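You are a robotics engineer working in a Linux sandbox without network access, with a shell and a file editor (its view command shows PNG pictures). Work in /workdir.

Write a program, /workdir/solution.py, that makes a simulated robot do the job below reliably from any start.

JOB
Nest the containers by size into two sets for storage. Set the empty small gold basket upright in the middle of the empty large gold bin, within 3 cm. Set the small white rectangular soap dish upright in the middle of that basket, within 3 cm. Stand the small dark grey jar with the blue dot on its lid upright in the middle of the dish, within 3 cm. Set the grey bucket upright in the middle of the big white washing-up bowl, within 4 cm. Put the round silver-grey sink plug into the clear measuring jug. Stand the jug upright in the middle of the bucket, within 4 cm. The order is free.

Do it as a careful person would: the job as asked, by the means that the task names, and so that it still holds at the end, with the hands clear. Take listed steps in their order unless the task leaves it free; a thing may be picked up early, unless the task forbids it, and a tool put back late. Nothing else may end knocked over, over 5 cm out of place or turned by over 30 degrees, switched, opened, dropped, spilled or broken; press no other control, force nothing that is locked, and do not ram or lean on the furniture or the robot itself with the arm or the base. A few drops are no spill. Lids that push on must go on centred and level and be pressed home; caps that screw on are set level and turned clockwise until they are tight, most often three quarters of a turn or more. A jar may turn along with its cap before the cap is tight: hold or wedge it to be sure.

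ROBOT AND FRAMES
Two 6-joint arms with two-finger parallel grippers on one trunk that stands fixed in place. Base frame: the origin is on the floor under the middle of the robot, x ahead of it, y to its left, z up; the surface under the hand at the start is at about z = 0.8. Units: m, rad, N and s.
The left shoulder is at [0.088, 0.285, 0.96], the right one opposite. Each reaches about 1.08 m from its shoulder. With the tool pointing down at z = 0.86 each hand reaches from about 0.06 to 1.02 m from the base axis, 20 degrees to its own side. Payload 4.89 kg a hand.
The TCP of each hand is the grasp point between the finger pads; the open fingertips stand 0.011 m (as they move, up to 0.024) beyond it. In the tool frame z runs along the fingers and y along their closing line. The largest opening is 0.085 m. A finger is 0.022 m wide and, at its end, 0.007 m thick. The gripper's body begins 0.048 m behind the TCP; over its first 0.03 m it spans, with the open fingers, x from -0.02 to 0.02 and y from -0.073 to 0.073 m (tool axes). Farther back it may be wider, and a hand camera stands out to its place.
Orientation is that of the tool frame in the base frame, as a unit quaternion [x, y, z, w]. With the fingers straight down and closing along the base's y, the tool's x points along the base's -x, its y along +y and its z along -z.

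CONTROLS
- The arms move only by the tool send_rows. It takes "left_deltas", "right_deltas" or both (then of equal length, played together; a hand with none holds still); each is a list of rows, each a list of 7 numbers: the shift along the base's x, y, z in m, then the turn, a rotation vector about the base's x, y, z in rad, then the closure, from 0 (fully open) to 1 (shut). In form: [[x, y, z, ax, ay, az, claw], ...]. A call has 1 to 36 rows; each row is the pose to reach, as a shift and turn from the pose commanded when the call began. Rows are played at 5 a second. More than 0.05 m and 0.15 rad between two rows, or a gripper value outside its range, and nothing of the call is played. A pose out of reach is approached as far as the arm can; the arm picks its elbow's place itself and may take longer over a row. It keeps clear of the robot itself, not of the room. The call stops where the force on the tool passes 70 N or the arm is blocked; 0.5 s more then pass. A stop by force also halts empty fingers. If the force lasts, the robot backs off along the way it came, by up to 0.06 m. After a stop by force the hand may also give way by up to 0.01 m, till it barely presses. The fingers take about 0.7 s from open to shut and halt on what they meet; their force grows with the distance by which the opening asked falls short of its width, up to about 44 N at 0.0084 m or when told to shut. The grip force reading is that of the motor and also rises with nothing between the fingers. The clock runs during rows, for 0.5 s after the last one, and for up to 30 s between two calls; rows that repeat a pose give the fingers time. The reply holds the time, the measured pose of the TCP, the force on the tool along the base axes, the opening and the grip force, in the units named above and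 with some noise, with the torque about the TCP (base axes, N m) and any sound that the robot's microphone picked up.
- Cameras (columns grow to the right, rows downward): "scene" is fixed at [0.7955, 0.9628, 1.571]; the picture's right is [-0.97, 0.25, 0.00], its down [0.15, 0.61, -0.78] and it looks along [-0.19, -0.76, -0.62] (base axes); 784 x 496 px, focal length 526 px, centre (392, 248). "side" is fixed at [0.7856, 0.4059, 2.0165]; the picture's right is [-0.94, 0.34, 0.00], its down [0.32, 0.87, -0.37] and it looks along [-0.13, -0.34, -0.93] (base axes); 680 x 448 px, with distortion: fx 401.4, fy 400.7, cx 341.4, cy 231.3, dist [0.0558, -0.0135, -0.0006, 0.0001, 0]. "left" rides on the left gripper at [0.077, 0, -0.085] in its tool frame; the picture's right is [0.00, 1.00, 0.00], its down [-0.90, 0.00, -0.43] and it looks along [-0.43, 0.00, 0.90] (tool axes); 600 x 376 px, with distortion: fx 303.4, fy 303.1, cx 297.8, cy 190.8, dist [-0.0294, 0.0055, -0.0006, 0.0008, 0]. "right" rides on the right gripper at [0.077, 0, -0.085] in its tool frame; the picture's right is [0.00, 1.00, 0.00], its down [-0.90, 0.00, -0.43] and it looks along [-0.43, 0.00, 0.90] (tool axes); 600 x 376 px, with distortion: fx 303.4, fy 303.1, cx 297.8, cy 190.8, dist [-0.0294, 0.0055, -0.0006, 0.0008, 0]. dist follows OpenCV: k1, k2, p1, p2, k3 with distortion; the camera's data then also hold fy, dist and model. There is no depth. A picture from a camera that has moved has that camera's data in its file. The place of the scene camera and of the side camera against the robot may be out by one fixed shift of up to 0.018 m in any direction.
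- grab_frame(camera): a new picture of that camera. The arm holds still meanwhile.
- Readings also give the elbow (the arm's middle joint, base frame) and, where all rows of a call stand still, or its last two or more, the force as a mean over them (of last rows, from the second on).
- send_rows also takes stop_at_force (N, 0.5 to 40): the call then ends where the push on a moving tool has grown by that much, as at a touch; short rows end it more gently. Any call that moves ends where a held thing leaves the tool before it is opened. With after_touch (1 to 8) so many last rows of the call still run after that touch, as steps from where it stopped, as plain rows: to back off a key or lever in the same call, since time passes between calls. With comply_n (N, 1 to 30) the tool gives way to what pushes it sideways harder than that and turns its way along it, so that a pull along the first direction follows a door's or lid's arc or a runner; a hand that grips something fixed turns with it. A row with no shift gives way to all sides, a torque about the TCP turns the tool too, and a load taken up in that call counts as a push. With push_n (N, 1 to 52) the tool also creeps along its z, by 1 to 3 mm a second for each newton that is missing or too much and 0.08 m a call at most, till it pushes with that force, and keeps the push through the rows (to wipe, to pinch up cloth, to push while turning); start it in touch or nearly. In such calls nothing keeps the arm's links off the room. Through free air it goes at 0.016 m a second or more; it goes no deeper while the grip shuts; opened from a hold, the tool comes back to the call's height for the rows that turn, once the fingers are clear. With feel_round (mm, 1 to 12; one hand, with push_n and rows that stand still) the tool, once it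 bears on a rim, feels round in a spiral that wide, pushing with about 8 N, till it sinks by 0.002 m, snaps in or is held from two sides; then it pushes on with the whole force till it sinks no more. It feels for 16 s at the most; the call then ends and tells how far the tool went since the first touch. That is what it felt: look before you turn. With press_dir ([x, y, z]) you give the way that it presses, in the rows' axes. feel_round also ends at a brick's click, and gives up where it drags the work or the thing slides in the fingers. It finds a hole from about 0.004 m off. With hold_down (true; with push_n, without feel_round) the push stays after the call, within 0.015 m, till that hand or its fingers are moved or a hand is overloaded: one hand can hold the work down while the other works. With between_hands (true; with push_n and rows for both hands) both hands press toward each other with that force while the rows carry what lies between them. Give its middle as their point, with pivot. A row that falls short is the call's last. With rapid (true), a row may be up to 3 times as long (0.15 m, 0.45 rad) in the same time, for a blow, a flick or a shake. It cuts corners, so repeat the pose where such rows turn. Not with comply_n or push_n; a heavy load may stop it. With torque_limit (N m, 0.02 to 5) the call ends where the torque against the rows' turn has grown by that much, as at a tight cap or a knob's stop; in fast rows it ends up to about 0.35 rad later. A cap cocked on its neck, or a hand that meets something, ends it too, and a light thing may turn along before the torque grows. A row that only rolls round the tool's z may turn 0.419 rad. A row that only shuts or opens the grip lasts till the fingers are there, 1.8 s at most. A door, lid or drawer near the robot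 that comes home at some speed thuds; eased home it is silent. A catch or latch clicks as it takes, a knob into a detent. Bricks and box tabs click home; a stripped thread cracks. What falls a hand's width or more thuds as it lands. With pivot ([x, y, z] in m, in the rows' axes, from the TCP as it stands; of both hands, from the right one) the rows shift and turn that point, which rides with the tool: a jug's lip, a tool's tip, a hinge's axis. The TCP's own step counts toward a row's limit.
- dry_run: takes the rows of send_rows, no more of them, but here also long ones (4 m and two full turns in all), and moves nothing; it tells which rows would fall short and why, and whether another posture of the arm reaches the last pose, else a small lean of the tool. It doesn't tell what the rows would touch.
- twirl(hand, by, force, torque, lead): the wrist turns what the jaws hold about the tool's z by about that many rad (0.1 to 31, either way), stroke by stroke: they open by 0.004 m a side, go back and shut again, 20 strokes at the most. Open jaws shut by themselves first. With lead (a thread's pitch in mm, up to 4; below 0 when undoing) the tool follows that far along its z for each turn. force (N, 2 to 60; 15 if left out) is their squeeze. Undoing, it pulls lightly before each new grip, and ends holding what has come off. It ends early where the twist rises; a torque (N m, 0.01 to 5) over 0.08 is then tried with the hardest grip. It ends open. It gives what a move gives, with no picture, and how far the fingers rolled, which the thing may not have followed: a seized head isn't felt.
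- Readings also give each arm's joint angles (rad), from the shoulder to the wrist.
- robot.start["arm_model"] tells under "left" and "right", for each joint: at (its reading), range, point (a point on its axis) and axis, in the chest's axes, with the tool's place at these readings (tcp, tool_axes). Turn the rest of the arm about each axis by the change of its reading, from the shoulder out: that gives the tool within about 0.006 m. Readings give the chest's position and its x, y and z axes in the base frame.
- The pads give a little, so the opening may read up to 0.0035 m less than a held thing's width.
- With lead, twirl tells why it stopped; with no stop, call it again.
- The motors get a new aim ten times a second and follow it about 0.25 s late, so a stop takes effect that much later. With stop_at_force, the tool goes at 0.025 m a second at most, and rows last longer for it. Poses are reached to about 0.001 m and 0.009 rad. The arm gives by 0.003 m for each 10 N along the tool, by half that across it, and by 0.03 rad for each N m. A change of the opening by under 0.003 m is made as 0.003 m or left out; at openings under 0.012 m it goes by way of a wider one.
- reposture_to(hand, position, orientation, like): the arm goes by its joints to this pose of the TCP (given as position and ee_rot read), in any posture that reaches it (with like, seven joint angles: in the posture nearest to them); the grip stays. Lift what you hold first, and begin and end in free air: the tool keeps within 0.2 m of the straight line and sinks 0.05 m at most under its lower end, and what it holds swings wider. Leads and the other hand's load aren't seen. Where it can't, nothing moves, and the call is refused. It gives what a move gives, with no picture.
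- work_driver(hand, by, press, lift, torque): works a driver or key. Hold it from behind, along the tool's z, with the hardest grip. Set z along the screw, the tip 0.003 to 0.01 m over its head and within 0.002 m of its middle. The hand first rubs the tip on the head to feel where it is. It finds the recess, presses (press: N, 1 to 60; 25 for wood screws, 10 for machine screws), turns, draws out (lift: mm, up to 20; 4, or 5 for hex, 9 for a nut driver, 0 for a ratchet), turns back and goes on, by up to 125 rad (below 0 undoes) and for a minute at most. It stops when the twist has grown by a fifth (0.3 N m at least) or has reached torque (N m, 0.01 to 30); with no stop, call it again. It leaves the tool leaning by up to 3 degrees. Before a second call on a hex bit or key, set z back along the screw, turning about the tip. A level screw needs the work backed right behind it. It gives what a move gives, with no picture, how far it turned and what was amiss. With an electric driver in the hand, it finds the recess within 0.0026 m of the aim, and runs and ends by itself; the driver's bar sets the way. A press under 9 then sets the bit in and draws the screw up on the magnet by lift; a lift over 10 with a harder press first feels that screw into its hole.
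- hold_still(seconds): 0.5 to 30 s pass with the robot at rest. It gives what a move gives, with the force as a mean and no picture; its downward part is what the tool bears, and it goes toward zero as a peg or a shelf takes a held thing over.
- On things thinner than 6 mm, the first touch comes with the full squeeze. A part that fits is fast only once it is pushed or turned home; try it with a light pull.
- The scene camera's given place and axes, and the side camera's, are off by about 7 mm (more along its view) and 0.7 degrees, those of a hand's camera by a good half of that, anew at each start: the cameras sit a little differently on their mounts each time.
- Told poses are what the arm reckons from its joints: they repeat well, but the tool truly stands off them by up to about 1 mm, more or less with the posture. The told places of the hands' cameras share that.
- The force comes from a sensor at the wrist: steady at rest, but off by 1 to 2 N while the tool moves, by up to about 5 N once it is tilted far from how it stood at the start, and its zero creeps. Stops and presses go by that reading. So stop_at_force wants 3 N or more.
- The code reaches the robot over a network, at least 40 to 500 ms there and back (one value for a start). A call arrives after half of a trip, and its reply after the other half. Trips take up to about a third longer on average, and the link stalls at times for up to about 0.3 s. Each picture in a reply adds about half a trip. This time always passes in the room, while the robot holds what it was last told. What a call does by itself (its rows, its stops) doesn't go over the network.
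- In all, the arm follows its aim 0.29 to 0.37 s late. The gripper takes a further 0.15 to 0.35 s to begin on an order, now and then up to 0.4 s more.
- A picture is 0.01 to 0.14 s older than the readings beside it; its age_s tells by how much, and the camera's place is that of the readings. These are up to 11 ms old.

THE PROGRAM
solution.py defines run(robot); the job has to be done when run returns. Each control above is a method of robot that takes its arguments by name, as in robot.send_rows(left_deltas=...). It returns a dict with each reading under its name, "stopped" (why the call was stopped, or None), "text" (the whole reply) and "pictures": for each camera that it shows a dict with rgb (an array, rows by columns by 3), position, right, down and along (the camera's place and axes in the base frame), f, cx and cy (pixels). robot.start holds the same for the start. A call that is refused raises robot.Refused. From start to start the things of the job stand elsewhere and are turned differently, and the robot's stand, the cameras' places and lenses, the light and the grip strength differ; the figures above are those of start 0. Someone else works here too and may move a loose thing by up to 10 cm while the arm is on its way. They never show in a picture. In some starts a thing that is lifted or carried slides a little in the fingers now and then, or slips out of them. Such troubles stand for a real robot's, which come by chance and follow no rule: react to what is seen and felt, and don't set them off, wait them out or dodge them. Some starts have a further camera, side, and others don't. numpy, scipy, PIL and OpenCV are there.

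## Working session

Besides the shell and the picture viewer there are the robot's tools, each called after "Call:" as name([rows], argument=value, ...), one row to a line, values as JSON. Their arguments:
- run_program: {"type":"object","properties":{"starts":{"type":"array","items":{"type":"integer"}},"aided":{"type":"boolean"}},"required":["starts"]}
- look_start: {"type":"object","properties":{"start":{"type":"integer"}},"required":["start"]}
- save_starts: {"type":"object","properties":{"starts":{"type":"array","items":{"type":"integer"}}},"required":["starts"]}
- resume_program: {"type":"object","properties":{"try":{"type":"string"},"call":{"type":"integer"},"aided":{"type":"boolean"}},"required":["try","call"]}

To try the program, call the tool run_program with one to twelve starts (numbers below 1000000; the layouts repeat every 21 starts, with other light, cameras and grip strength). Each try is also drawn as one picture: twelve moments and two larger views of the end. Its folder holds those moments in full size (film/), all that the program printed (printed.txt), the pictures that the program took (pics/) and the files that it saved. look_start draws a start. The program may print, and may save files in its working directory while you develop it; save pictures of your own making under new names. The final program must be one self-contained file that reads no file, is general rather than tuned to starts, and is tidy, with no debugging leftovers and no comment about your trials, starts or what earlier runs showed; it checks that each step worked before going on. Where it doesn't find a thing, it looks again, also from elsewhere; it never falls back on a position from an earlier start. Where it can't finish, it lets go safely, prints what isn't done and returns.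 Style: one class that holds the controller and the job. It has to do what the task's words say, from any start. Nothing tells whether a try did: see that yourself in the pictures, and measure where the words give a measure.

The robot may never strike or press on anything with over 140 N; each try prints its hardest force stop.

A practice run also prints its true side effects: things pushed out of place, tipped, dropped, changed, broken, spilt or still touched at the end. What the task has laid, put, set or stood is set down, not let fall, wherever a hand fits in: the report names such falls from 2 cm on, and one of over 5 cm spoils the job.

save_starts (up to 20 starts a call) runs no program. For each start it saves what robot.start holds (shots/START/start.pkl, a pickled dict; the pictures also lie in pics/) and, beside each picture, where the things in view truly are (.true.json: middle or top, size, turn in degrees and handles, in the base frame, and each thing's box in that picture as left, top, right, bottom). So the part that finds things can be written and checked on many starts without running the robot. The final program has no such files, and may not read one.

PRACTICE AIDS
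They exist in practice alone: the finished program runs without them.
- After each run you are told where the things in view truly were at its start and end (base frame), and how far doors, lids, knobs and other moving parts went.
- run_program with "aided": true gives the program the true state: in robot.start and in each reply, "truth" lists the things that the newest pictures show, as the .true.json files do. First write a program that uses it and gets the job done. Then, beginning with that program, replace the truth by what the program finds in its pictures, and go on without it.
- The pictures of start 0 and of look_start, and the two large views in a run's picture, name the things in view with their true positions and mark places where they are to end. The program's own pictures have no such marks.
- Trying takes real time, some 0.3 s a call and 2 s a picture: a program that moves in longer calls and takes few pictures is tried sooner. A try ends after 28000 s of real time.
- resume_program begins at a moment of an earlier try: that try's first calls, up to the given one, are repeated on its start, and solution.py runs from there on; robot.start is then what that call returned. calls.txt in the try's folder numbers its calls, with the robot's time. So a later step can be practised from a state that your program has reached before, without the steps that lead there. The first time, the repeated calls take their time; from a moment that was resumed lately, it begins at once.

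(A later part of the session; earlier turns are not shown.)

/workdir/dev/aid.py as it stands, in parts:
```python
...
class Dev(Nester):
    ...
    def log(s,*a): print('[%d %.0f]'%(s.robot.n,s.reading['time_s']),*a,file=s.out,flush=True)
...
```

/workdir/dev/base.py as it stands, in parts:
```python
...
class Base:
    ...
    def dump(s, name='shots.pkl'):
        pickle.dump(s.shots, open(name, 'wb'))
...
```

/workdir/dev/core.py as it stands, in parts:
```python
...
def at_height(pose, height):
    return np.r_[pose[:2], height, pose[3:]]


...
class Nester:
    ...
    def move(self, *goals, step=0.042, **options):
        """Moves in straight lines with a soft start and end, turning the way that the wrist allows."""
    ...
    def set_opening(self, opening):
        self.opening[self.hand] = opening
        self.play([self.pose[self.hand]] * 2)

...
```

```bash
        """The top of whatever stands within a radius of a way."""
        points, way = self.obstacles(leave_out), end[:2] - start[:2]
        share = np.clip((points[:, :2] - start[:2]) @ way / (way @ way + 1e-9), 0, 1)
        near = np.linalg.norm(points[:, :2] - start[:2] - np.outer(share, way), axis=1) < radius
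        return points[near, 2].max(initial=TABLE)

    def shift(self, kind, pose, load):
        """Takes a thing to stand at a new pose, and its load to have come along."""
        before = self.things[kind]
        for other in load:
            x, y, yaw = self.things[other] - before
            self.things[other] = pose + np.r_[turned([x, y], pose[2] - before[2]), yaw]

    def follow(self, kind, found):
        """Tells whether a thing was found away from its known place; if so, takes it and its load to be there."""
        moved = np.linalg.norm(found[:2] - self.things[kind][:2]) > 0.014
        if moved:
            self.shift(kind, np.r_[found[:2], self.things[kind][2]], self.load(kind))
        return moved

    # Looking

    def snap(self, hand):
        picture = self.robot.grab_frame(camera=hand)['pictures'][hand]
        view = make_view(picture, self.measured(hand), max(self.reading[hand + '_width'], 0))
        return remounted(view, self.mount.get(hand, np.zeros(6)))

    def aim(self, target, height, slant, yaw=None):
        """Points the camera at a target from a height and a slant, or from the nearest place in reach."""
        hand = self.hand
        camera = np.r_[target[:2] + np.multiply(slant, height - target[2]), height]
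        wish = wrist_turn(hand, self.pose[hand] if yaw is None else np.r_[camera, yaw])
        for _ in range(40):
            sight = (target - camera) / np.linalg.norm(target - camera)
            for turn in sorted(np.r_[wish, np.arange(-2.8, 2.81, 0.2)], key=lambda angle: abs(angle - wish)):
                heading = turn + arm_heading(hand, camera)
                ahead, left, up = turned(sight, -heading)
                pose = np.array([0, 0, 0, heading, np.arcsin(ahead) - SIGHT_LEAN, np.arctan2(left, -up)])
                pose[:3] = camera - orientation(pose).apply(CAMERA_ON_TOOL)
                if min(arm_margins(hand, pose)) > 0.01:
                    self.travel(pose)
                    return
            camera[:2] += 0.05 * ([0.55, 0.3 * SIDE[hand]] - camera[:2])

    def survey(self, kinds, shift=(0, 0)):
        """Looks the whole table over for these things. The first time, it also calibrates the cameras."""
        views = []
        for hand, stops in SURVEY.items():
            self.use(hand)
            own = []
            for spot, height, slant, yaw in stops:
                self.aim(np.r_[np.add(spot, shift), TABLE], height, slant, yaw)
                own.append(self.snap(hand))
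            if hand not in self.mount:
                self.mount[hand] = mount_error(own, *WORK_AREA)
                own = [remounted(view, self.mount[hand]) for view in own]
            views += own
        for kind in kinds:
            pose, score = max((search(form, views, *WORK_AREA) for form in forms(kind)), key=lambda entry: entry[1])
            if score > 0.45:
                self.things[kind] = pose

    def find(self, kind, form, views, least):
        """The pose of a thing at or near its last place, if the views show it with the least score. Else None."""
        pose, foot = self.things[kind], self.foot(kind)
        lowest = foot + min(np.min(height) for _, _, height, _ in LOOKS[form])
        opaque = [surface(other, self.things[other], TABLE) for other in ('bowl', 'bucket')
                  if other in self.things and other != kind and not self.encloses(other, kind)]
        views = [hidden_by(view, [walls[walls[:, 2] > lowest] for walls in opaque], 3) for view in views]
        found, score = refine(form, views, pose, foot)
        if score < 0.8:
            other, better = search(form, views, pose[:2] - 0.13, pose[:2] + 0.13, foot, 3)
            if better > max(score, least) + 0.15:
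                found, score = other, better
        # A thing that was moved between the pictures is missing from the last one.
        last, seen = match(form, views[-1:], [found], foot)
        return found if score > least and last.item() >= 0.45 * score * seen.item() else None

    def locate(self, kind, views, least):
        """Brings the known pose of a thing up to date. Tells whether the views show it."""
        foot = self.foot(kind)
        for form in forms(kind):
            found = self.find(kind, form, views, least)
            if found is not None:
                self.follow(kind, found)
                self.things[kind], self.form[kind] = found, form
                if self.foot(kind) != foot:
                    self.things[kind] = refine(form, views, found, self.foot(kind))[0]
                return True
        return False

    def views_of(self, kind, bearing):
        """Views of a thing from above and from two sides; the bearing turns those round it."""
        thing = THINGS[kind]
        self.use(thing.hand)
        target = np.r_[self.things[kind][:2], TABLE + thing.walls[0][2] / 2]
        eye = max(THINGS[other].eye for other in self.stack(kind))
        x, y = [0.55, 0.25 * SIDE[self.hand]] - target[:2]
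        views = []
        for slant in (0, 0), *(thing.slant * unit(np.arctan2(y, x) + bearing + np.array([0.9, -0.9]))):
            self.aim(target, eye, slant)
            views.append(self.snap(self.hand))
        return views

    def in_sight(self, kind, views):
        return kind in self.things and match(kind, views, [self.things[kind]], self.foot(kind))[1].mean() > 0.4

    def note_clutter(self, views):
        """Keeps, of the last two looks, the raised points that belong to none of the job's things."""
        self.clutter = self.clutter[-1:] + [raised_points(views)]
        for kind, pose in self.things.items():
            margin = 0.02 if self.upright(kind) else 0.035
            for rim, _, _ in THINGS[kind].walls:
                self.clutter = [points[depth_inside(rim, pose, points) < -margin] for points in self.clutter]

    def look(self, kind):
        """Finds a thing afresh, with what is round it; if need be from other sides or all over the table."""
        known = self.things.get(kind)
        for attempt in range(4):
            anywhere = attempt >= 2
            if anywhere:
                self.survey([kind], unit(2.0 * attempt) * 0.06)
            if kind not in self.things:
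                continue
            views, seen = self.views_of(kind, 2.7 * attempt), set()
            for other in reversed(THINGS):
                least = 0.75 if other != kind else 0.65 if anywhere else 0.5
                if (other == kind or self.in_sight(other, views)) and self.locate(other, views, least):
                    seen.add(other)
            if kind in seen:
                self.fresh |= seen & set(self.stack(kind))
                self.note_clutter(views)
                return True
        if known is not None:
            self.things[kind] = known
        return False

    def still_there(self, kind, hand):
        """Checks in one picture that a thing, or if it is hidden its container, has not been moved."""
        view = self.snap(hand)
        for thing in kind, *self.containers(kind):
            found = self.find(thing, thing, [view], 0.4)
            if found is not None:
                return not self.follow(thing, found)
        return False

    @contextmanager
    def watched(self, kind):
        """Yields the hand that is to watch a container: the idle one, if the load would hide it from the other."""
        working = self.hand
        if not THINGS[kind].watch:
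            yield working
            return
        self.hand = idle = 'left' if working == 'right' else 'right'
        self.aim(np.r_[self.things[kind][:2], TABLE + 0.1], 1.42, THINGS[kind].watch)
        self.hand = working
        yield idle
        self.hand = idle
        self.park()
        self.hand = working

    # Planning

    def hand_pose(self, kind, grasp):
        x, y, yaw = self.things[kind]
        return np.r_[turned(grasp[:3], yaw) + [x, y, self.foot(kind)], grasp[3] + yaw, grasp[4:]]

    def strain(self, pose, opening, obstacles):
        """A cost for a pose near the arm's limits or near obstacles; endless out of reach."""
        outward, inward, turn, swing = arm_margins(self.hand, pose)
        if min(outward - 0.004, inward, turn) < 0:
            return np.inf
        joints = wrist_joints(self.hand, pose)
        wrist_room = min(cdist(joints, obstacles).min(initial=1), joints[:, 2].min() - TABLE - 0.06) - 0.06
        crowding = 1 - np.clip(wrist_room, 0, clearance(pose, opening, obstacles)) / AMPLE_ROOM
        stretch = 20 * max(0.025 - outward, 0) + max(0.2 - turn, 0) + max(-swing, 0)
        return stretch + 2 * crowding ** 2 + 8 * crowding ** 12

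    def berths(self, kind, grasp):
        """Poses for the hand to set the thing down from in its container, each with a cost."""
        step = STEPS[kind]
        container = THINGS[step.into]
        x, y, yaw = self.things[step.into]
        floor = self.foot(step.into) + container.floor
        for heading, aside in product(yaw + np.radians(step.yaws), step.aside):
            if kind == 'plug':
                # The knuckles do not fit into the jug; they come deepest along its spout.
                pose = np.r_[[x, y] - 0.004 * unit(yaw), floor + 0.08, heading, 0, 0]
            else:
                grip = grasp[:2] * (1 - aside / max(np.linalg.norm(grasp[:2]), 0.01))
                pose = np.r_[turned(grip, heading - grasp[3]) + [x, y], floor + grasp[2], heading, grasp[4:]]
            spare_at_rim = arm_margins(self.hand, at_height(pose, pose[2] + container.walls[0][2]))[0]
            yield 20 * max(-spare_at_rim - 0.01, 0) + 60 * (aside - step.aside[0]), pose

    def footings(self, grasp, obstacles):
        """Poses that put the toppled jar back where it stood: on its foot, or else laid handy for the next grasp."""
        spot, lean = self.origin['jar'], grasp[4]
        for heading in np.radians(ANY_YAW):
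            if abs(lean) > 0.4:
                yield 0, np.r_[spot, TABLE + 0.035 + grasp[0], heading, lean - np.sign(lean) * np.pi / 2, 0]
            else:
                following = np.r_[spot, TABLE + grasp[2], heading - grasp[3] + np.pi, 0.6, 0]
                yield self.strain(following, FULL_OPENING, obstacles), np.r_[following[:3], heading, lean, 0]

    def landing(self, kind, grasp):
        """The best pose for the hand to set the thing down from, with its cost."""
        obstacles = self.obstacles(self.load(kind) + (['jug'] if kind == 'plug' else []))
        turn, options = wrist_turn(self.hand, self.hand_pose(kind, grasp)), []
        for cost, pose in self.berths(kind, grasp) if self.upright(kind) else self.footings(grasp, obstacles):
            cost += 0.08 * abs(wrist_turn(self.hand, pose) - turn)
            options.append((cost + self.strain(pose, STEPS[kind].to_release, obstacles), pose))
        return min(options, key=lambda option: option[0])

    def choose_grasp(self, kind, tried):
        """The best grasp for both ends of the way, or None. It shuns the hand poses tried, each by its penalty."""
        obstacles, options = self.obstacles([kind]), []
        alike = [0.015, 0.015, 0.015, 0.5, 0.1, 0.1]
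        for cost, grasp in grasps(self.form[kind]):
            pose = self.hand_pose(kind, grasp)
            cost += self.strain(pose, STEPS[kind].to_take, obstacles) + 0.02 * abs(wrist_turn(self.hand, pose))
            cost += sum(penalty for other, penalty in tried if np.all(np.abs(wrap(pose - other)) < alike))
            options.append((cost, grasp))
        best_cost, best = np.inf, None
        for cost, grasp in sorted(options, key=lambda option: option[0]):
            if cost >= best_cost:
                break
            cost += self.landing(kind, grasp)[0]
            if cost < best_cost:
                best_cost, best = cost, grasp
        return best

    # Handling

    def holds(self, kind):
        least, most = STEPS[kind].widths
        return least < self.reading[self.hand + '_width'] < most

    def let_go(self, opening):
        self.set_opening(opening)
        self.move(backed_off(self.pose[self.hand]), step=0.015)

    def release(self, kind):
        if kind == 'plug':
            # Open fingers would wedge in the jug's mouth: they lift off its rim, and come out narrowed.
            self.move(self.pose[self.hand] + [0, 0, 0.003, 0, 0, 0])
            self.set_opening(STEPS[kind].to_release)
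            self.let_go(0.014)
        else:
            self.let_go(STEPS[kind].to_release)

    def take(self, kind, grasp):
        """Shuts the fingers on the thing. Tells whether they hold it as planned."""
        opening, pose = STEPS[kind].to_take, self.hand_pose(kind, grasp)
        self.set_opening(opening)
        if not self.travel(backed_off(pose)) or self.upright(kind) and not self.still_there(kind, self.hand):
            return False
        if self.move(pose, step=0.005, stop_at_force=5):
            self.set_opening(0)
            # From so near, the camera makes out neither the jar nor the bucket.
            if self.holds(kind) and (kind in ('jar', 'bucket') or self.still_there(kind, self.hand)):
                return True
        self.let_go(opening)
        return False

    def sidestep(self, kind):
        """Draws the held thing out from under whatever overhangs it."""
        pose, points = self.things[kind], self.obstacles(self.stack(kind))
        points = points[(points[:, 2] > TABLE + 0.05) & (np.linalg.norm(points[:, :2] - pose[:2], axis=1) < 0.2)]
        depths = np.max([depth_inside(rim, pose, points) for rim, _, _ in THINGS[kind].walls], 0) + 0.006
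        if depths.max(initial=0) > 0:
            away = np.average(pose[:2] - points[:, :2], 0, np.maximum(depths, 0))
            away *= (depths.max() + 0.01) / np.linalg.norm(away)
            self.move(self.pose[self.hand] + np.r_[away, 0.015, 0, 0, 0], step=0.005, stop_at_force=12)

    def bring(self, kind, grasp, goal, load, extra):
        """Carries the thing over whatever is on the way to above the goal. Tells whether it got there."""
        now = self.pose[self.hand]
        middles = [pose[:2] - turned(grasp[:2], pose[3] - grasp[3]) for pose in (now, goal)]
        radius = max(np.linalg.norm(rim, axis=1).max() for rim, _, _ in THINGS[kind].walls)
        # A wide thing held by its rim may droop.
        room = AMPLE_ROOM + 0.3 * radius + extra
        height = max(self.highest(*middles, radius + 0.03, load), TABLE + 0.12) + room + grasp[2]
        roll = grasp[5] - STEPS[kind].sag * np.sign(turned(grasp[:2], -grasp[3])[1])
        start, end = (np.r_[pose[:2], height, pose[3:5], roll] for pose in (now, goal))
        stages = (at_height(start, min(now[2] + 0.03, height)), 0.008), (start, 0.02), (end, 0.024)
        return all(self.move(pose, step=step) and self.holds(kind) for pose, step in stages)

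    def lower(self, kind, goal):
        """Lowers the thing till it stands. Tells whether that is at about the goal's height."""
        if not self.move(at_height(goal, goal[2] + 0.06), step=0.005, stop_at_force=4):
            return False
        for _ in range(2):
            touched = not self.move(at_height(goal, goal[2] - 0.012), step=0.003, stop_at_force=STEPS[kind].touch)
            if not touched or not self.holds(kind):
                return False
            if self.pose[self.hand][2] < goal[2] + 0.015:
                break
        return self.pose[self.hand][2] < goal[2] + 0.04

    def deliver(self, kind, grasp, load, watcher):
        """Stands the held thing in its container, or the toppled jar on the table. Tells whether that went well."""
        for attempt in range(3):
            cost, goal = self.landing(kind, grasp)
            if cost == np.inf or not self.holds(kind):
                break
            if (self.bring(kind, grasp, goal, load, 0.015 * attempt)
                    and (not self.upright(kind) or self.still_there(STEPS[kind].into, watcher))
                    and self.lower(kind, goal)):
                return True
        return False

    def put_back(self, kind, grasp, load, home):
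        """Returns the thing, if it is still held, to where it was taken; failing that, lowers it till it is borne."""
        for _ in range(3):
            if not self.holds(kind) or self.bring(kind, grasp, home, load, 0.03) and self.lower(kind, home):
                return
        self.move(at_height(self.pose[self.hand], home[2]), step=0.003, stop_at_force=STEPS[kind].touch)

    def transfer(self, kind, grasp):
        """One try at taking a thing to its container. Tells whether the hand got hold of it."""
        load = self.load(kind)
        self.origin.setdefault(kind, self.things[kind][:2])
        self.fresh.clear()
        with self.watched(STEPS[kind].into) as watcher:
            if not self.take(kind, grasp):
                return False
            self.sidestep(kind)
            home = at_height(self.pose[self.hand], self.hand_pose(kind, grasp)[2])
            if not self.deliver(kind, grasp, load, watcher):
                self.put_back(kind, grasp, load, home)
            pose = self.pose[self.hand]
            yaw = pose[3] - grasp[3]
            self.shift(kind, np.r_[pose[:2] - turned(grasp[:2], yaw), yaw], load)
            self.release(kind)
        return True

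    # The job

    def nest(self, kind):
        """Puts one thing into its container, unless it is there. Tells whether it was last seen in its place."""
        tried = []
        while all(thing in self.fresh or self.look(thing) for thing in (STEPS[kind].into, kind)):
            if self.in_place(kind):
                return True
            self.use(THINGS[kind].hand)
            self.origin.setdefault(kind, self.things[kind][:2])
            grasp = self.choose_grasp(kind, tried) if self.tries[kind] < MOST_TRIES else None
            if grasp is None:
                break
            self.tries[kind] += 1
            pose = self.hand_pose(kind, grasp)
            tried.append((pose, 0.3 if self.transfer(kind, grasp) else 6))
        return False

    def run(self):
        """Goes through the steps till a whole round finds nothing more to do."""
        self.survey(THINGS)
        while True:
            before = dict(self.tries)
            undone = [kind for kind in STEPS if not self.nest(kind)]
            if self.tries == before:
                break
        self.park()
        for kind in undone:
            print(f'Not done: the {kind} is not in its place in the {STEPS[kind].into}.')
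E
python - <<'E'
s=open('f3.py').read()
s=s.replace("""        load = self.load(kind)
        self.origin.setdefault(kind, self.things[kind][:2])
""","""        load = self.load(kind)
""")
open('f3.py','w').write(s)
s=open('aid.py').read()
s=s.replace("STEPS[k]['openings'][0]","STEPS[k].to_take").replace("STEPS[k]['openings'][1]","STEPS[k].to_release")
open('aid.py','w').write(s)
E
mkdir -p old; mv part1.py vis1.py vis2.py vis3.py job.py job_015.bak old/
echo 'cd /workdir/dev; cat f1.py f2.py f3.py > core.py; cat core.py ${1:-aid}.py > ../solution.py; python -m py_compile ../solution.py' > build.sh; sh build.sh; awk 'length>120{print FILENAME": "FNR}' core.py; cat tail.py; python -m pyflakes core.py 2>&1 | head
cat > t11.py <<'E'
exec(open('ev.py').read())
import common
A={}; exec(open('core_017.py').read(),A)
class R: start=common.load(0)
m=truths(loadrun('015_start74'))
def VA(x): return A['remounted'](A['make_view'](x,x['pose'],x['opening']),x['mount'])
xs=[x for x in m if x['tag']=='survey'][:5]
for x in xs: x['mount']=np.zeros(6)
print(mount_error([V(x) for x in xs],*WORK_AREA)*1000, A['mount_error']([VA(x) for x in xs],*WORK_AREA)*1000)
ls=[x for x in m if x['tag'].startswith('look')]
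for i in range(0,len(ls),3):
    xs=ls[i:i+3]; k=xs[0]['tag'][5:]; out=[]
    for N,W in ((Nester,V),(A['Nester'],VA)):
        n=N(R); n.things={a:b.copy() for a,b in xs[0]['things'].items()}; vs=[W(x) for x in xs]
        n.hand=THINGS[k].hand; n.locate(k,vs,0.5); n.note_clutter(vs); r=[n.things[k],[len(n.clutter[-1])]]
        if k in STEPS:
            g=n.choose_grasp(k,[])
            if g is not None: r+=[g,n.landing(k,g)[1]]
        out.append(np.concatenate(r))
    print(k,np.abs(out[0]-out[1]).max().round(5),end='; ')
print(raised_points([{**V(x),'tone':V(x)['tone']*0} for x in xs]).shape)
E
python t11.py
```

```text
def run(robot):
    Nester(robot).run()
python3.13: No module named pyflakes
[-3.577 -3.861  2.606 -1.896  9.525  1.112] [-3.577 -3.861  2.606 -1.896  9.525  1.112]
basket 0.0; dish 0.0; basket 0.0; jar 0.0; dish 0.0; jug 0.0; plug 0.0; jug 0.0; bowl 0.0; bucket 0.0; bowl 0.0; jug 0.0; bucket 0.0; bin 0.0; basket 0.0; bin 0.0; jug 0.0; plug 0.0; bowl 0.0; (0, 3)
```

```bash
cd /workdir/dev; cat > x2.tail <<'E'

class Dropper(Dev):
    def bring(s,k,grasp,goal,load,extra):
        if k in s.drops:
            s.drops.remove(k); p=s.pose[s.hand].copy(); h=s.r.uniform(0.07,0.13)
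            s.move(at_height(p,p[2]+h),step=0.02); s.log('DROP',k,round(h,3))
            s.opening[s.hand]=0.04 if k!='jar' else 0.085; s.move(at_height(p,p[2]+h+0.08),step=0.012); s.set_opening(0); return False
        return super().bring(k,grasp,goal,load,extra)
def run(robot):
    d=Dropper(robot); d.r=np.random.default_rng(int(robot.start['pictures']['left']['rgb'].sum()))
    d.drops=['plug','dish',['jug','bucket','basket'][d.r.integers(3)]]
    try: d.run()
    except Exception: d.log(traceback.format_exc()); print('CRASH')
    pickle.dump(d.robot.meta,open('meta.pkl','wb'))
E
cat aid.py x2.tail > x2.py; sh build.sh x2
```

```text
(no output)
```

Call:
run_program(starts=[47,49,50,51,53,54], aided=true)

```text
start 47: the program ran to its end; ended at 737 s after 299 calls; force stops 0; side effects: none; picture: runs/018_start47/film.png
truly, at the start (base frame, m): tape basket middle [0.439, 0.374, 0.859], turned -90.0 degrees; party goods bin top [1.0, 0.129, 0.803], turned -91.0 degrees; soap dish middle [0.357, 0.051, 0.81], turned -90.0 degrees; tape basket top [0.439, 0.374, 0.803], turned -90.0 degrees; cleaning putty jar middle [0.5, 0.18, 0.835], turned -90.0 degrees; soap dish top [0.357, 0.051, 0.805], turned -90.0 degrees; bucket middle [0.92, -0.18, 0.932], turned -90.0 degrees; basin top [0.467, -0.244, 0.804], turned 176.0 degrees; plug middle [0.503, -0.482, 0.813], turned -84.0 degrees; measuring jug middle [0.635, 0.05, 0.872], turned 0.0 degrees; bucket top [0.92, -0.18, 0.804], turned -90.0 degrees; cleaning putty jar lid middle [0.5, 0.18, 0.869], turned -90.0 degrees; bucket handle middle [0.787, -0.18, 1.038], turned to 93.0 degrees (shut 93.0, open -93.0); washing up bowl middle [0.467, -0.244, 0.875], turned 176.0 degrees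; cleaning rag middle [0.634, 0.221, 0.805], its own corners [[0.57, 0.288, 0.801], [0.569, 0.284, 0.803], [0.566, 0.283, 0.805], [0.575, 0.289, 0.808]], 27% lying open; cleaning rag middle [0.62, 0.476, 0.836], its own corners [[0.65, 0.549, 0.806], [0.646, 0.546, 0.805], [0.642, 0.546, 0.804], [0.632, 0.549, 0.804]], 11% lying open
truly, at the end (base frame, m): tape basket middle [1.005, 0.119, 0.862], turned 102.0 degrees; party goods bin top [1.0, 0.129, 0.803], turned -91.0 degrees; soap dish middle [1.001, 0.117, 0.816], turned 102.0 degrees; tape basket top [1.005, 0.119, 0.806], turned 102.0 degrees; cleaning putty jar middle [1.001, 0.116, 0.846], turned 132.0 degrees; soap dish top [1.001, 0.117, 0.811], turned 102.0 degrees; bucket middle [0.457, -0.244, 0.936], turned -109.0 degrees; basin top [0.467, -0.244, 0.804], turned 176.0 degrees; plug middle [0.443, -0.221, 0.825], turned 14.0 degrees; measuring jug middle [0.459, -0.231, 0.88], turned -21.0 degrees; bucket top [0.457, -0.244, 0.808], turned -109.0 degrees; bucket handle middle [0.332, -0.202, 1.042], turned to 93.0 degrees (shut 93.0, open -93.0); empty sheet box middle [0.42, -0.52, 0.865], turned -110.0 degrees; washing up bowl middle [0.467, -0.244, 0.875], turned 176.0 degrees; cleaning rag middle [0.62, 0.476, 0.836], its own corners [[0.65, 0.549, 0.806], [0.646, 0.546, 0.805], [0.642, 0.546, 0.804], [0.632, 0.549, 0.804]], 11% lying open
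truly, parts that move: bucket handle turns from 93 (shut) to -93 (open) degrees: 93 at the start, 93 to 93 on the way, 93 at the end; staple remover handle turns from 0 (shut) to 16 (open) degrees: -0 at the start, -0 to -0 on the way, -0 at the end

start 49: the program ran to its end; ended at 810 s after 315 calls; force stops 0; side effects: none; picture: runs/018_start49/film.png
truly, at the start (base frame, m): tape basket middle [0.449, 0.422, 0.859], turned -90.0 degrees; party goods bin top [1.0, 0.129, 0.803], turned -91.0 degrees; soap dish middle [0.371, 0.068, 0.81], turned -90.0 degrees; tape basket top [0.449, 0.422, 0.803], turned -90.0 degrees; cleaning putty jar middle [0.5, 0.18, 0.835], turned -90.0 degrees; soap dish top [0.371, 0.068, 0.805], turned -90.0 degrees; bucket middle [0.92, -0.18, 0.932], turned -90.0 degrees; basin top [0.478, -0.215, 0.804], turned 179.0 degrees; plug middle [0.774, -0.599, 0.813], turned -22.0 degrees; measuring jug middle [0.581, 0.052, 0.872], turned 176.0 degrees; bucket top [0.92, -0.18, 0.804], turned -90.0 degrees; cleaning putty jar lid middle [0.5, 0.18, 0.869], turned -90.0 degrees; washing up bowl middle [0.478, -0.215, 0.875], turned 179.0 degrees; bucket handle middle [0.787, -0.18, 1.038], turned to 93.0 degrees (shut 93.0, open -93.0)
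truly, at the end (base frame, m): tape basket middle [1.006, 0.12, 0.862], turned 102.0 degrees; party goods bin top [1.0, 0.129, 0.803], turned -91.0 degrees; soap dish middle [1.003, 0.12, 0.816], turned 102.0 degrees; tape basket top [1.006, 0.12, 0.806], turned 102.0 degrees; cleaning putty jar middle [1.004, 0.117, 0.846], turned 132.0 degrees; soap dish top [1.003, 0.12, 0.811], turned 102.0 degrees; bucket middle [0.472, -0.217, 0.936], turned -88.0 degrees; basin top [0.478, -0.215, 0.804], turned 179.0 degrees; plug middle [0.484, -0.233, 0.825], turned -31.0 degrees; measuring jug middle [0.467, -0.23, 0.88], turned 160.0 degrees; bucket top [0.472, -0.217, 0.808], turned -88.0 degrees; bucket handle middle [0.339, -0.221, 1.042], turned to 93.0 degrees (shut 93.0, open -93.0); empty sheet box middle [0.42, -0.52, 0.865], turned -110.0 degrees
truly, parts that move: bucket handle turns from 93 (shut) to -93 (open) degrees: 93 at the start, 93 to 93 on the way, 93 at the end; staple remover handle turns from 0 (shut) to 16 (open) degrees: -0 at the start, -0 to -0 on the way, -0 at the end

start 50: the program ran to its end; ended at 1212 s after 468 calls; force stops 0; side effects: jug tipped; jug was dropped, not set down; measuring jug was let fall 9 cm into its place; picture: runs/018_start50/film.png
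truly, at the start (base frame, m): tape basket middle [0.394, 0.42, 0.859], turned -90.0 degrees; party goods bin top [1.0, 0.23, 0.803], turned -91.0 degrees; soap dish middle [0.412, 0.217, 0.81], turned -90.0 degrees; tape basket top [0.394, 0.42, 0.803], turned -90.0 degrees; cleaning putty jar middle [0.5, 0.28, 0.835], turned -90.0 degrees; soap dish top [0.412, 0.217, 0.805], turned -90.0 degrees; bucket middle [0.92, -0.08, 0.932], turned -90.0 degrees; basin top [0.539, -0.143, 0.804], turned 97.0 degrees; plug middle [0.583, -0.484, 0.813], turned 102.0 degrees; measuring jug middle [0.635, 0.15, 0.872], turned 0.0 degrees; bucket top [0.92, -0.08, 0.804], turned -90.0 degrees; cleaning putty jar lid middle [0.5, 0.28, 0.869], turned -90.0 degrees; washing up bowl middle [0.539, -0.143, 0.875], turned 97.0 degrees; bucket handle middle [0.787, -0.08, 1.038], turned to 93.0 degrees (shut 93.0, open -93.0); cleaning rag middle [0.634, 0.321, 0.805], its own corners [[0.57, 0.388, 0.801], [0.569, 0.385, 0.803], [0.566, 0.383, 0.805], [0.575, 0.389, 0.808]], 27% lying open; empty sheet box middle [0.42, -0.42, 0.865], turned -110.0 degrees
truly, at the end (base frame, m): tape basket middle [1.002, 0.218, 0.862], turned 101.0 degrees; party goods bin top [1.0, 0.229, 0.803], turned -91.0 degrees; soap dish middle [0.999, 0.217, 0.816], turned 102.0 degrees; tape basket top [1.002, 0.218, 0.806], turned 101.0 degrees; cleaning putty jar middle [1.001, 0.216, 0.846], turned 117.0 degrees; soap dish top [0.999, 0.217, 0.811], turned 102.0 degrees; bucket middle [0.53, -0.152, 0.936], turned -86.0 degrees; basin top [0.539, -0.143, 0.804], turned 97.0 degrees; plug middle [0.697, 0.043, 0.819], turned -133.0 degrees; measuring jug middle [0.714, 0.044, 0.848], turned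 35.0 degrees; bucket top [0.53, -0.152, 0.808], turned -86.0 degrees; bucket handle middle [0.398, -0.16, 1.042], turned to 93.0 degrees (shut 93.0, open -93.0); empty sheet box middle [0.42, -0.42, 0.865], turned -110.0 degrees
truly, parts that move: bucket handle turns from 93 (shut) to -93 (open) degrees: 93 at the start, 93 to 93 on the way, 93 at the end; staple remover handle turns from 0 (shut) to 16 (open) degrees: -0 at the start, -0 to -0 on the way, -0 at the end
Not done: the plug is not in its place in the jug.
Not done: the jug is not in its place in the bucket.

start 51: the program ran to its end; ended at 738 s after 315 calls; force stops 0; side effects: none; picture: runs/018_start51/film.png
truly, at the start (base frame, m): tape basket middle [0.423, 0.475, 0.859], turned -90.0 degrees; party goods bin top [1.0, 0.179, 0.803], turned -91.0 degrees; soap dish middle [0.4, 0.067, 0.81], turned -90.0 degrees; tape basket top [0.423, 0.475, 0.803], turned -90.0 degrees; cleaning putty jar middle [0.5, 0.23, 0.835], turned -90.0 degrees; soap dish top [0.4, 0.067, 0.805], turned -90.0 degrees; bucket middle [0.92, -0.13, 0.932], turned -90.0 degrees; basin top [0.449, -0.211, 0.804], turned -170.0 degrees; plug middle [0.528, -0.526, 0.813], turned -102.0 degrees; measuring jug middle [0.561, 0.054, 0.872], turned 1.0 degrees; bucket top [0.92, -0.13, 0.804], turned -90.0 degrees; bucket handle middle [0.787, -0.13, 1.038], turned to 93.0 degrees (shut 93.0, open -93.0); washing up bowl middle [0.449, -0.211, 0.875], turned -170.0 degrees; cleaning putty jar lid middle [0.5, 0.23, 0.869], turned -90.0 degrees; empty sheet box middle [0.42, -0.47, 0.865], turned -110.0 degrees
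truly, at the end (base frame, m): tape basket middle [1.0, 0.168, 0.862], turned 101.0 degrees; party goods bin top [1.0, 0.179, 0.803], turned -91.0 degrees; soap dish middle [0.997, 0.167, 0.816], turned 101.0 degrees; tape basket top [1.0, 0.168, 0.806], turned 101.0 degrees; cleaning putty jar middle [0.996, 0.165, 0.846], turned 131.0 degrees; soap dish top [0.997, 0.167, 0.811], turned 101.0 degrees; bucket middle [0.441, -0.213, 0.936], turned -91.0 degrees; basin top [0.449, -0.212, 0.804], turned -171.0 degrees; plug middle [0.444, -0.206, 0.825], turned 133.0 degrees; measuring jug middle [0.448, -0.206, 0.88], turned -52.0 degrees; bucket top [0.441, -0.213, 0.808], turned -91.0 degrees; bucket handle middle [0.308, -0.21, 1.042], turned to 93.0 degrees (shut 93.0, open -93.0); empty sheet box middle [0.42, -0.47, 0.865], turned -110.0 degrees
truly, parts that move: bucket handle turns from 93 (shut) to -93 (open) degrees: 93 at the start, 93 to 93 on the way, 93 at the end; staple remover handle turns from 0 (shut) to 16 (open) degrees: -0 at the start, -0 to -0 on the way, -0 at the end

start 53: the program ran to its end; ended at 766 s after 316 calls; force stops 0; side effects: none; picture: runs/018_start53/film.png
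truly, at the start (base frame, m): tape basket middle [0.511, 0.521, 0.859], turned -90.0 degrees; party goods bin top [1.05, 0.179, 0.803], turned -91.0 degrees; soap dish middle [0.508, 0.101, 0.81], turned -90.0 degrees; tape basket top [0.511, 0.521, 0.803], turned -90.0 degrees; cleaning putty jar middle [0.55, 0.23, 0.835], turned -90.0 degrees; soap dish top [0.508, 0.101, 0.805], turned -90.0 degrees; bucket middle [0.936, -0.136, 0.932], turned 3.0 degrees; basin top [0.57, -0.18, 0.804], turned -90.0 degrees; plug middle [0.821, -0.549, 0.813], turned 111.0 degrees; measuring jug middle [0.685, 0.1, 0.872], turned 0.0 degrees; bucket top [0.936, -0.136, 0.804], turned 3.0 degrees; cleaning putty jar lid middle [0.55, 0.23, 0.869], turned -90.0 degrees; washing up bowl middle [0.57, -0.18, 0.875], turned -90.0 degrees; cleaning rag middle [0.67, 0.526, 0.836], its own corners [[0.7, 0.599, 0.806], [0.696, 0.596, 0.805], [0.692, 0.596, 0.804], [0.682, 0.599, 0.804]], 11% lying open; cleaning rag middle [0.683, 0.523, 0.836], its own corners [[0.714, 0.591, 0.805], [0.711, 0.589, 0.804], [0.707, 0.589, 0.804], [0.701, 0.592, 0.807]], 13% lying open; cleaning rag middle [0.695, 0.529, 0.835], its own corners [[0.729, 0.594, 0.805], [0.726, 0.591, 0.804], [0.722, 0.591, 0.804], [0.716, 0.594, 0.806]], 15% lying open
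truly, at the end (base frame, m): tape basket middle [1.054, 0.17, 0.862], turned 102.0 degrees; party goods bin top [1.05, 0.179, 0.803], turned -91.0 degrees; soap dish middle [1.052, 0.169, 0.816], turned 102.0 degrees; tape basket top [1.054, 0.17, 0.806], turned 102.0 degrees; cleaning putty jar middle [1.053, 0.168, 0.846], turned 132.0 degrees; soap dish top [1.052, 0.169, 0.811], turned 102.0 degrees; bucket middle [0.565, -0.189, 0.936], turned -1.0 degrees; basin top [0.57, -0.182, 0.804], turned -90.0 degrees; plug middle [0.559, -0.183, 0.825], turned 53.0 degrees; measuring jug middle [0.557, -0.195, 0.88], turned -54.0 degrees; bucket top [0.565, -0.189, 0.808], turned -1.0 degrees; bucket handle middle [0.564, -0.322, 1.042], turned to 93.0 degrees (shut 93.0, open -93.0); empty sheet box middle [0.47, -0.47, 0.865], turned -110.0 degrees
truly, parts that move: bucket handle turns from 93 (shut) to -93 (open) degrees: 93 at the start, 93 to 93 on the way, 93 at the end; staple remover handle turns from 0 (shut) to 16 (open) degrees: -0 at the start, -0 to -0 on the way, -0 at the end

start 54: the program ran to its end; ended at 795 s after 321 calls; force stops 0; side effects: none; picture: runs/018_start54/film.png
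truly, at the start (base frame, m): tape basket middle [0.447, 0.443, 0.859], turned -90.0 degrees; party goods bin top [1.0, 0.129, 0.803], turned -91.0 degrees; soap dish middle [0.363, 0.151, 0.81], turned -90.0 degrees; tape basket top [0.447, 0.443, 0.803], turned -90.0 degrees; cleaning putty jar middle [0.5, 0.18, 0.835], turned -90.0 degrees; soap dish top [0.363, 0.151, 0.805], turned -90.0 degrees; bucket middle [0.92, -0.18, 0.932], turned -90.0 degrees; basin top [0.555, -0.241, 0.804], turned -92.0 degrees; plug middle [0.738, -0.586, 0.813], turned -157.0 degrees; measuring jug middle [0.543, 0.054, 0.872], turned 164.0 degrees; bucket top [0.92, -0.18, 0.804], turned -90.0 degrees; bucket handle middle [0.787, -0.18, 1.038], turned to 93.0 degrees (shut 93.0, open -93.0); washing up bowl middle [0.555, -0.241, 0.875], turned -92.0 degrees; cleaning putty jar lid middle [0.5, 0.18, 0.869], turned -90.0 degrees
truly, at the end (base frame, m): tape basket middle [0.997, 0.116, 0.862], turned 101.0 degrees; party goods bin top [1.0, 0.129, 0.803], turned -91.0 degrees; soap dish middle [1.0, 0.116, 0.816], turned 102.0 degrees; tape basket top [0.997, 0.116, 0.806], turned 101.0 degrees; cleaning putty jar middle [1.003, 0.114, 0.846], turned 135.0 degrees; soap dish top [1.0, 0.116, 0.811], turned 102.0 degrees; bucket middle [0.548, -0.244, 0.936], turned -45.0 degrees; basin top [0.555, -0.241, 0.804], turned -92.0 degrees; plug middle [0.541, -0.277, 0.825], turned -136.0 degrees; measuring jug middle [0.536, -0.251, 0.88], turned 111.0 degrees; bucket top [0.548, -0.244, 0.808], turned -45.0 degrees; bucket handle middle [0.454, -0.338, 1.042], turned to 93.0 degrees (shut 93.0, open -93.0); empty sheet box middle [0.42, -0.52, 0.865], turned -110.0 degrees
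truly, parts that move: bucket handle turns from 93 (shut) to -93 (open) degrees: 93 at the start, 92.7 to 93 on the way, 93 at the end; staple remover handle turns from 0 (shut) to 16 (open) degrees: -0 at the start, -0 to -0 on the way, -0 at the end
```

```bash
cd /workdir/runs; for s in 47 49 50 51 53 54; do echo == $s; grep -E 'DROP|toppled|failed|False|left the|None|miss|MOVED' 018_start$s/log.txt | cut -c1-120 | head -12; done
```

```text
== 47
[41 114] DROP dish 0.097
[122 288] DROP plug 0.091
[182 421] DROP bucket 0.099
== 49
[41 120] DROP dish 0.116
[63 163]   take failed 0.03
[65 167] !! MOVED dish [0.012 0.06 ] 0 look basket
[140 341] DROP plug 0.118
[199 486] DROP bucket 0.08
== 50
[41 128] DROP dish 0.11
[122 322] DROP plug 0.099
[208 548] DROP jug 0.092
[255 657]   miss 0.0045 [ 0.87  0.24  1.14 -2.07 -1.13  0.03]
[281 725]   miss 0.0034 [ 0.87  0.24  1.14 -2.06 -1.13  0.05]
[286 730] look jug False 32 plug(-110 86 0°)0.00 jug(-111 94 -35°)0.55 z0.751 tilt86
[392 1013] look jug False 32 plug(-110 86 0°)0.02 jug(-111 94 -35°)0.08 z0.751 tilt86
[467 1204] look jug False 32 plug(-110 86 0°)0.01 jug(-111 94 -35°)0.11 z0.751 tilt86
== 51
[41 110] DROP dish 0.073
[122 283] DROP plug 0.104
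[147 330]   take failed 0.04
[149 334] !! MOVED plug [-0.004  0.099] 2 look jug
[228 526] DROP jug 0.117
== 53
[41 113] DROP dish 0.121
[63 155]   take failed 0.03
[65 158] !! MOVED dish [-0.063 -0.017] 0 look basket
[140 324] DROP plug 0.111
[227 532] DROP jug 0.118
== 54
[41 115] DROP dish 0.1
[123 291] DROP plug 0.111
[183 427] DROP bucket 0.093
[208 488]   take failed 0.0605
```

```bash
cd /workdir/dev; sh build.sh tail; cp ../solution.py final_a.py; wc ../solution.py; tail -22 ../solution.py; ls ../runs/018_start47 | head -20
```

```text
 1062  6544 54428 ../solution.py
            if grasp is None:
                break
            self.tries[kind] += 1
            pose = self.hand_pose(kind, grasp)
            tried.append((pose, 0.3 if self.transfer(kind, grasp) else 6))
        return False

    def run(self):
        """Goes through the steps till a whole round finds nothing more to do."""
        self.survey(THINGS)
        while True:
            before = dict(self.tries)
            undone = [kind for kind in STEPS if not self.nest(kind)]
            if self.tries == before:
                break
        self.park()
        for kind in undone:
            print(f'Not done: the {kind} is not in its place in the {STEPS[kind].into}.')


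def run(robot):
    Nester(robot).run()
calls.txt
film
film.png
log.txt
meta.pkl
pics
printed.txt
solution.py
```

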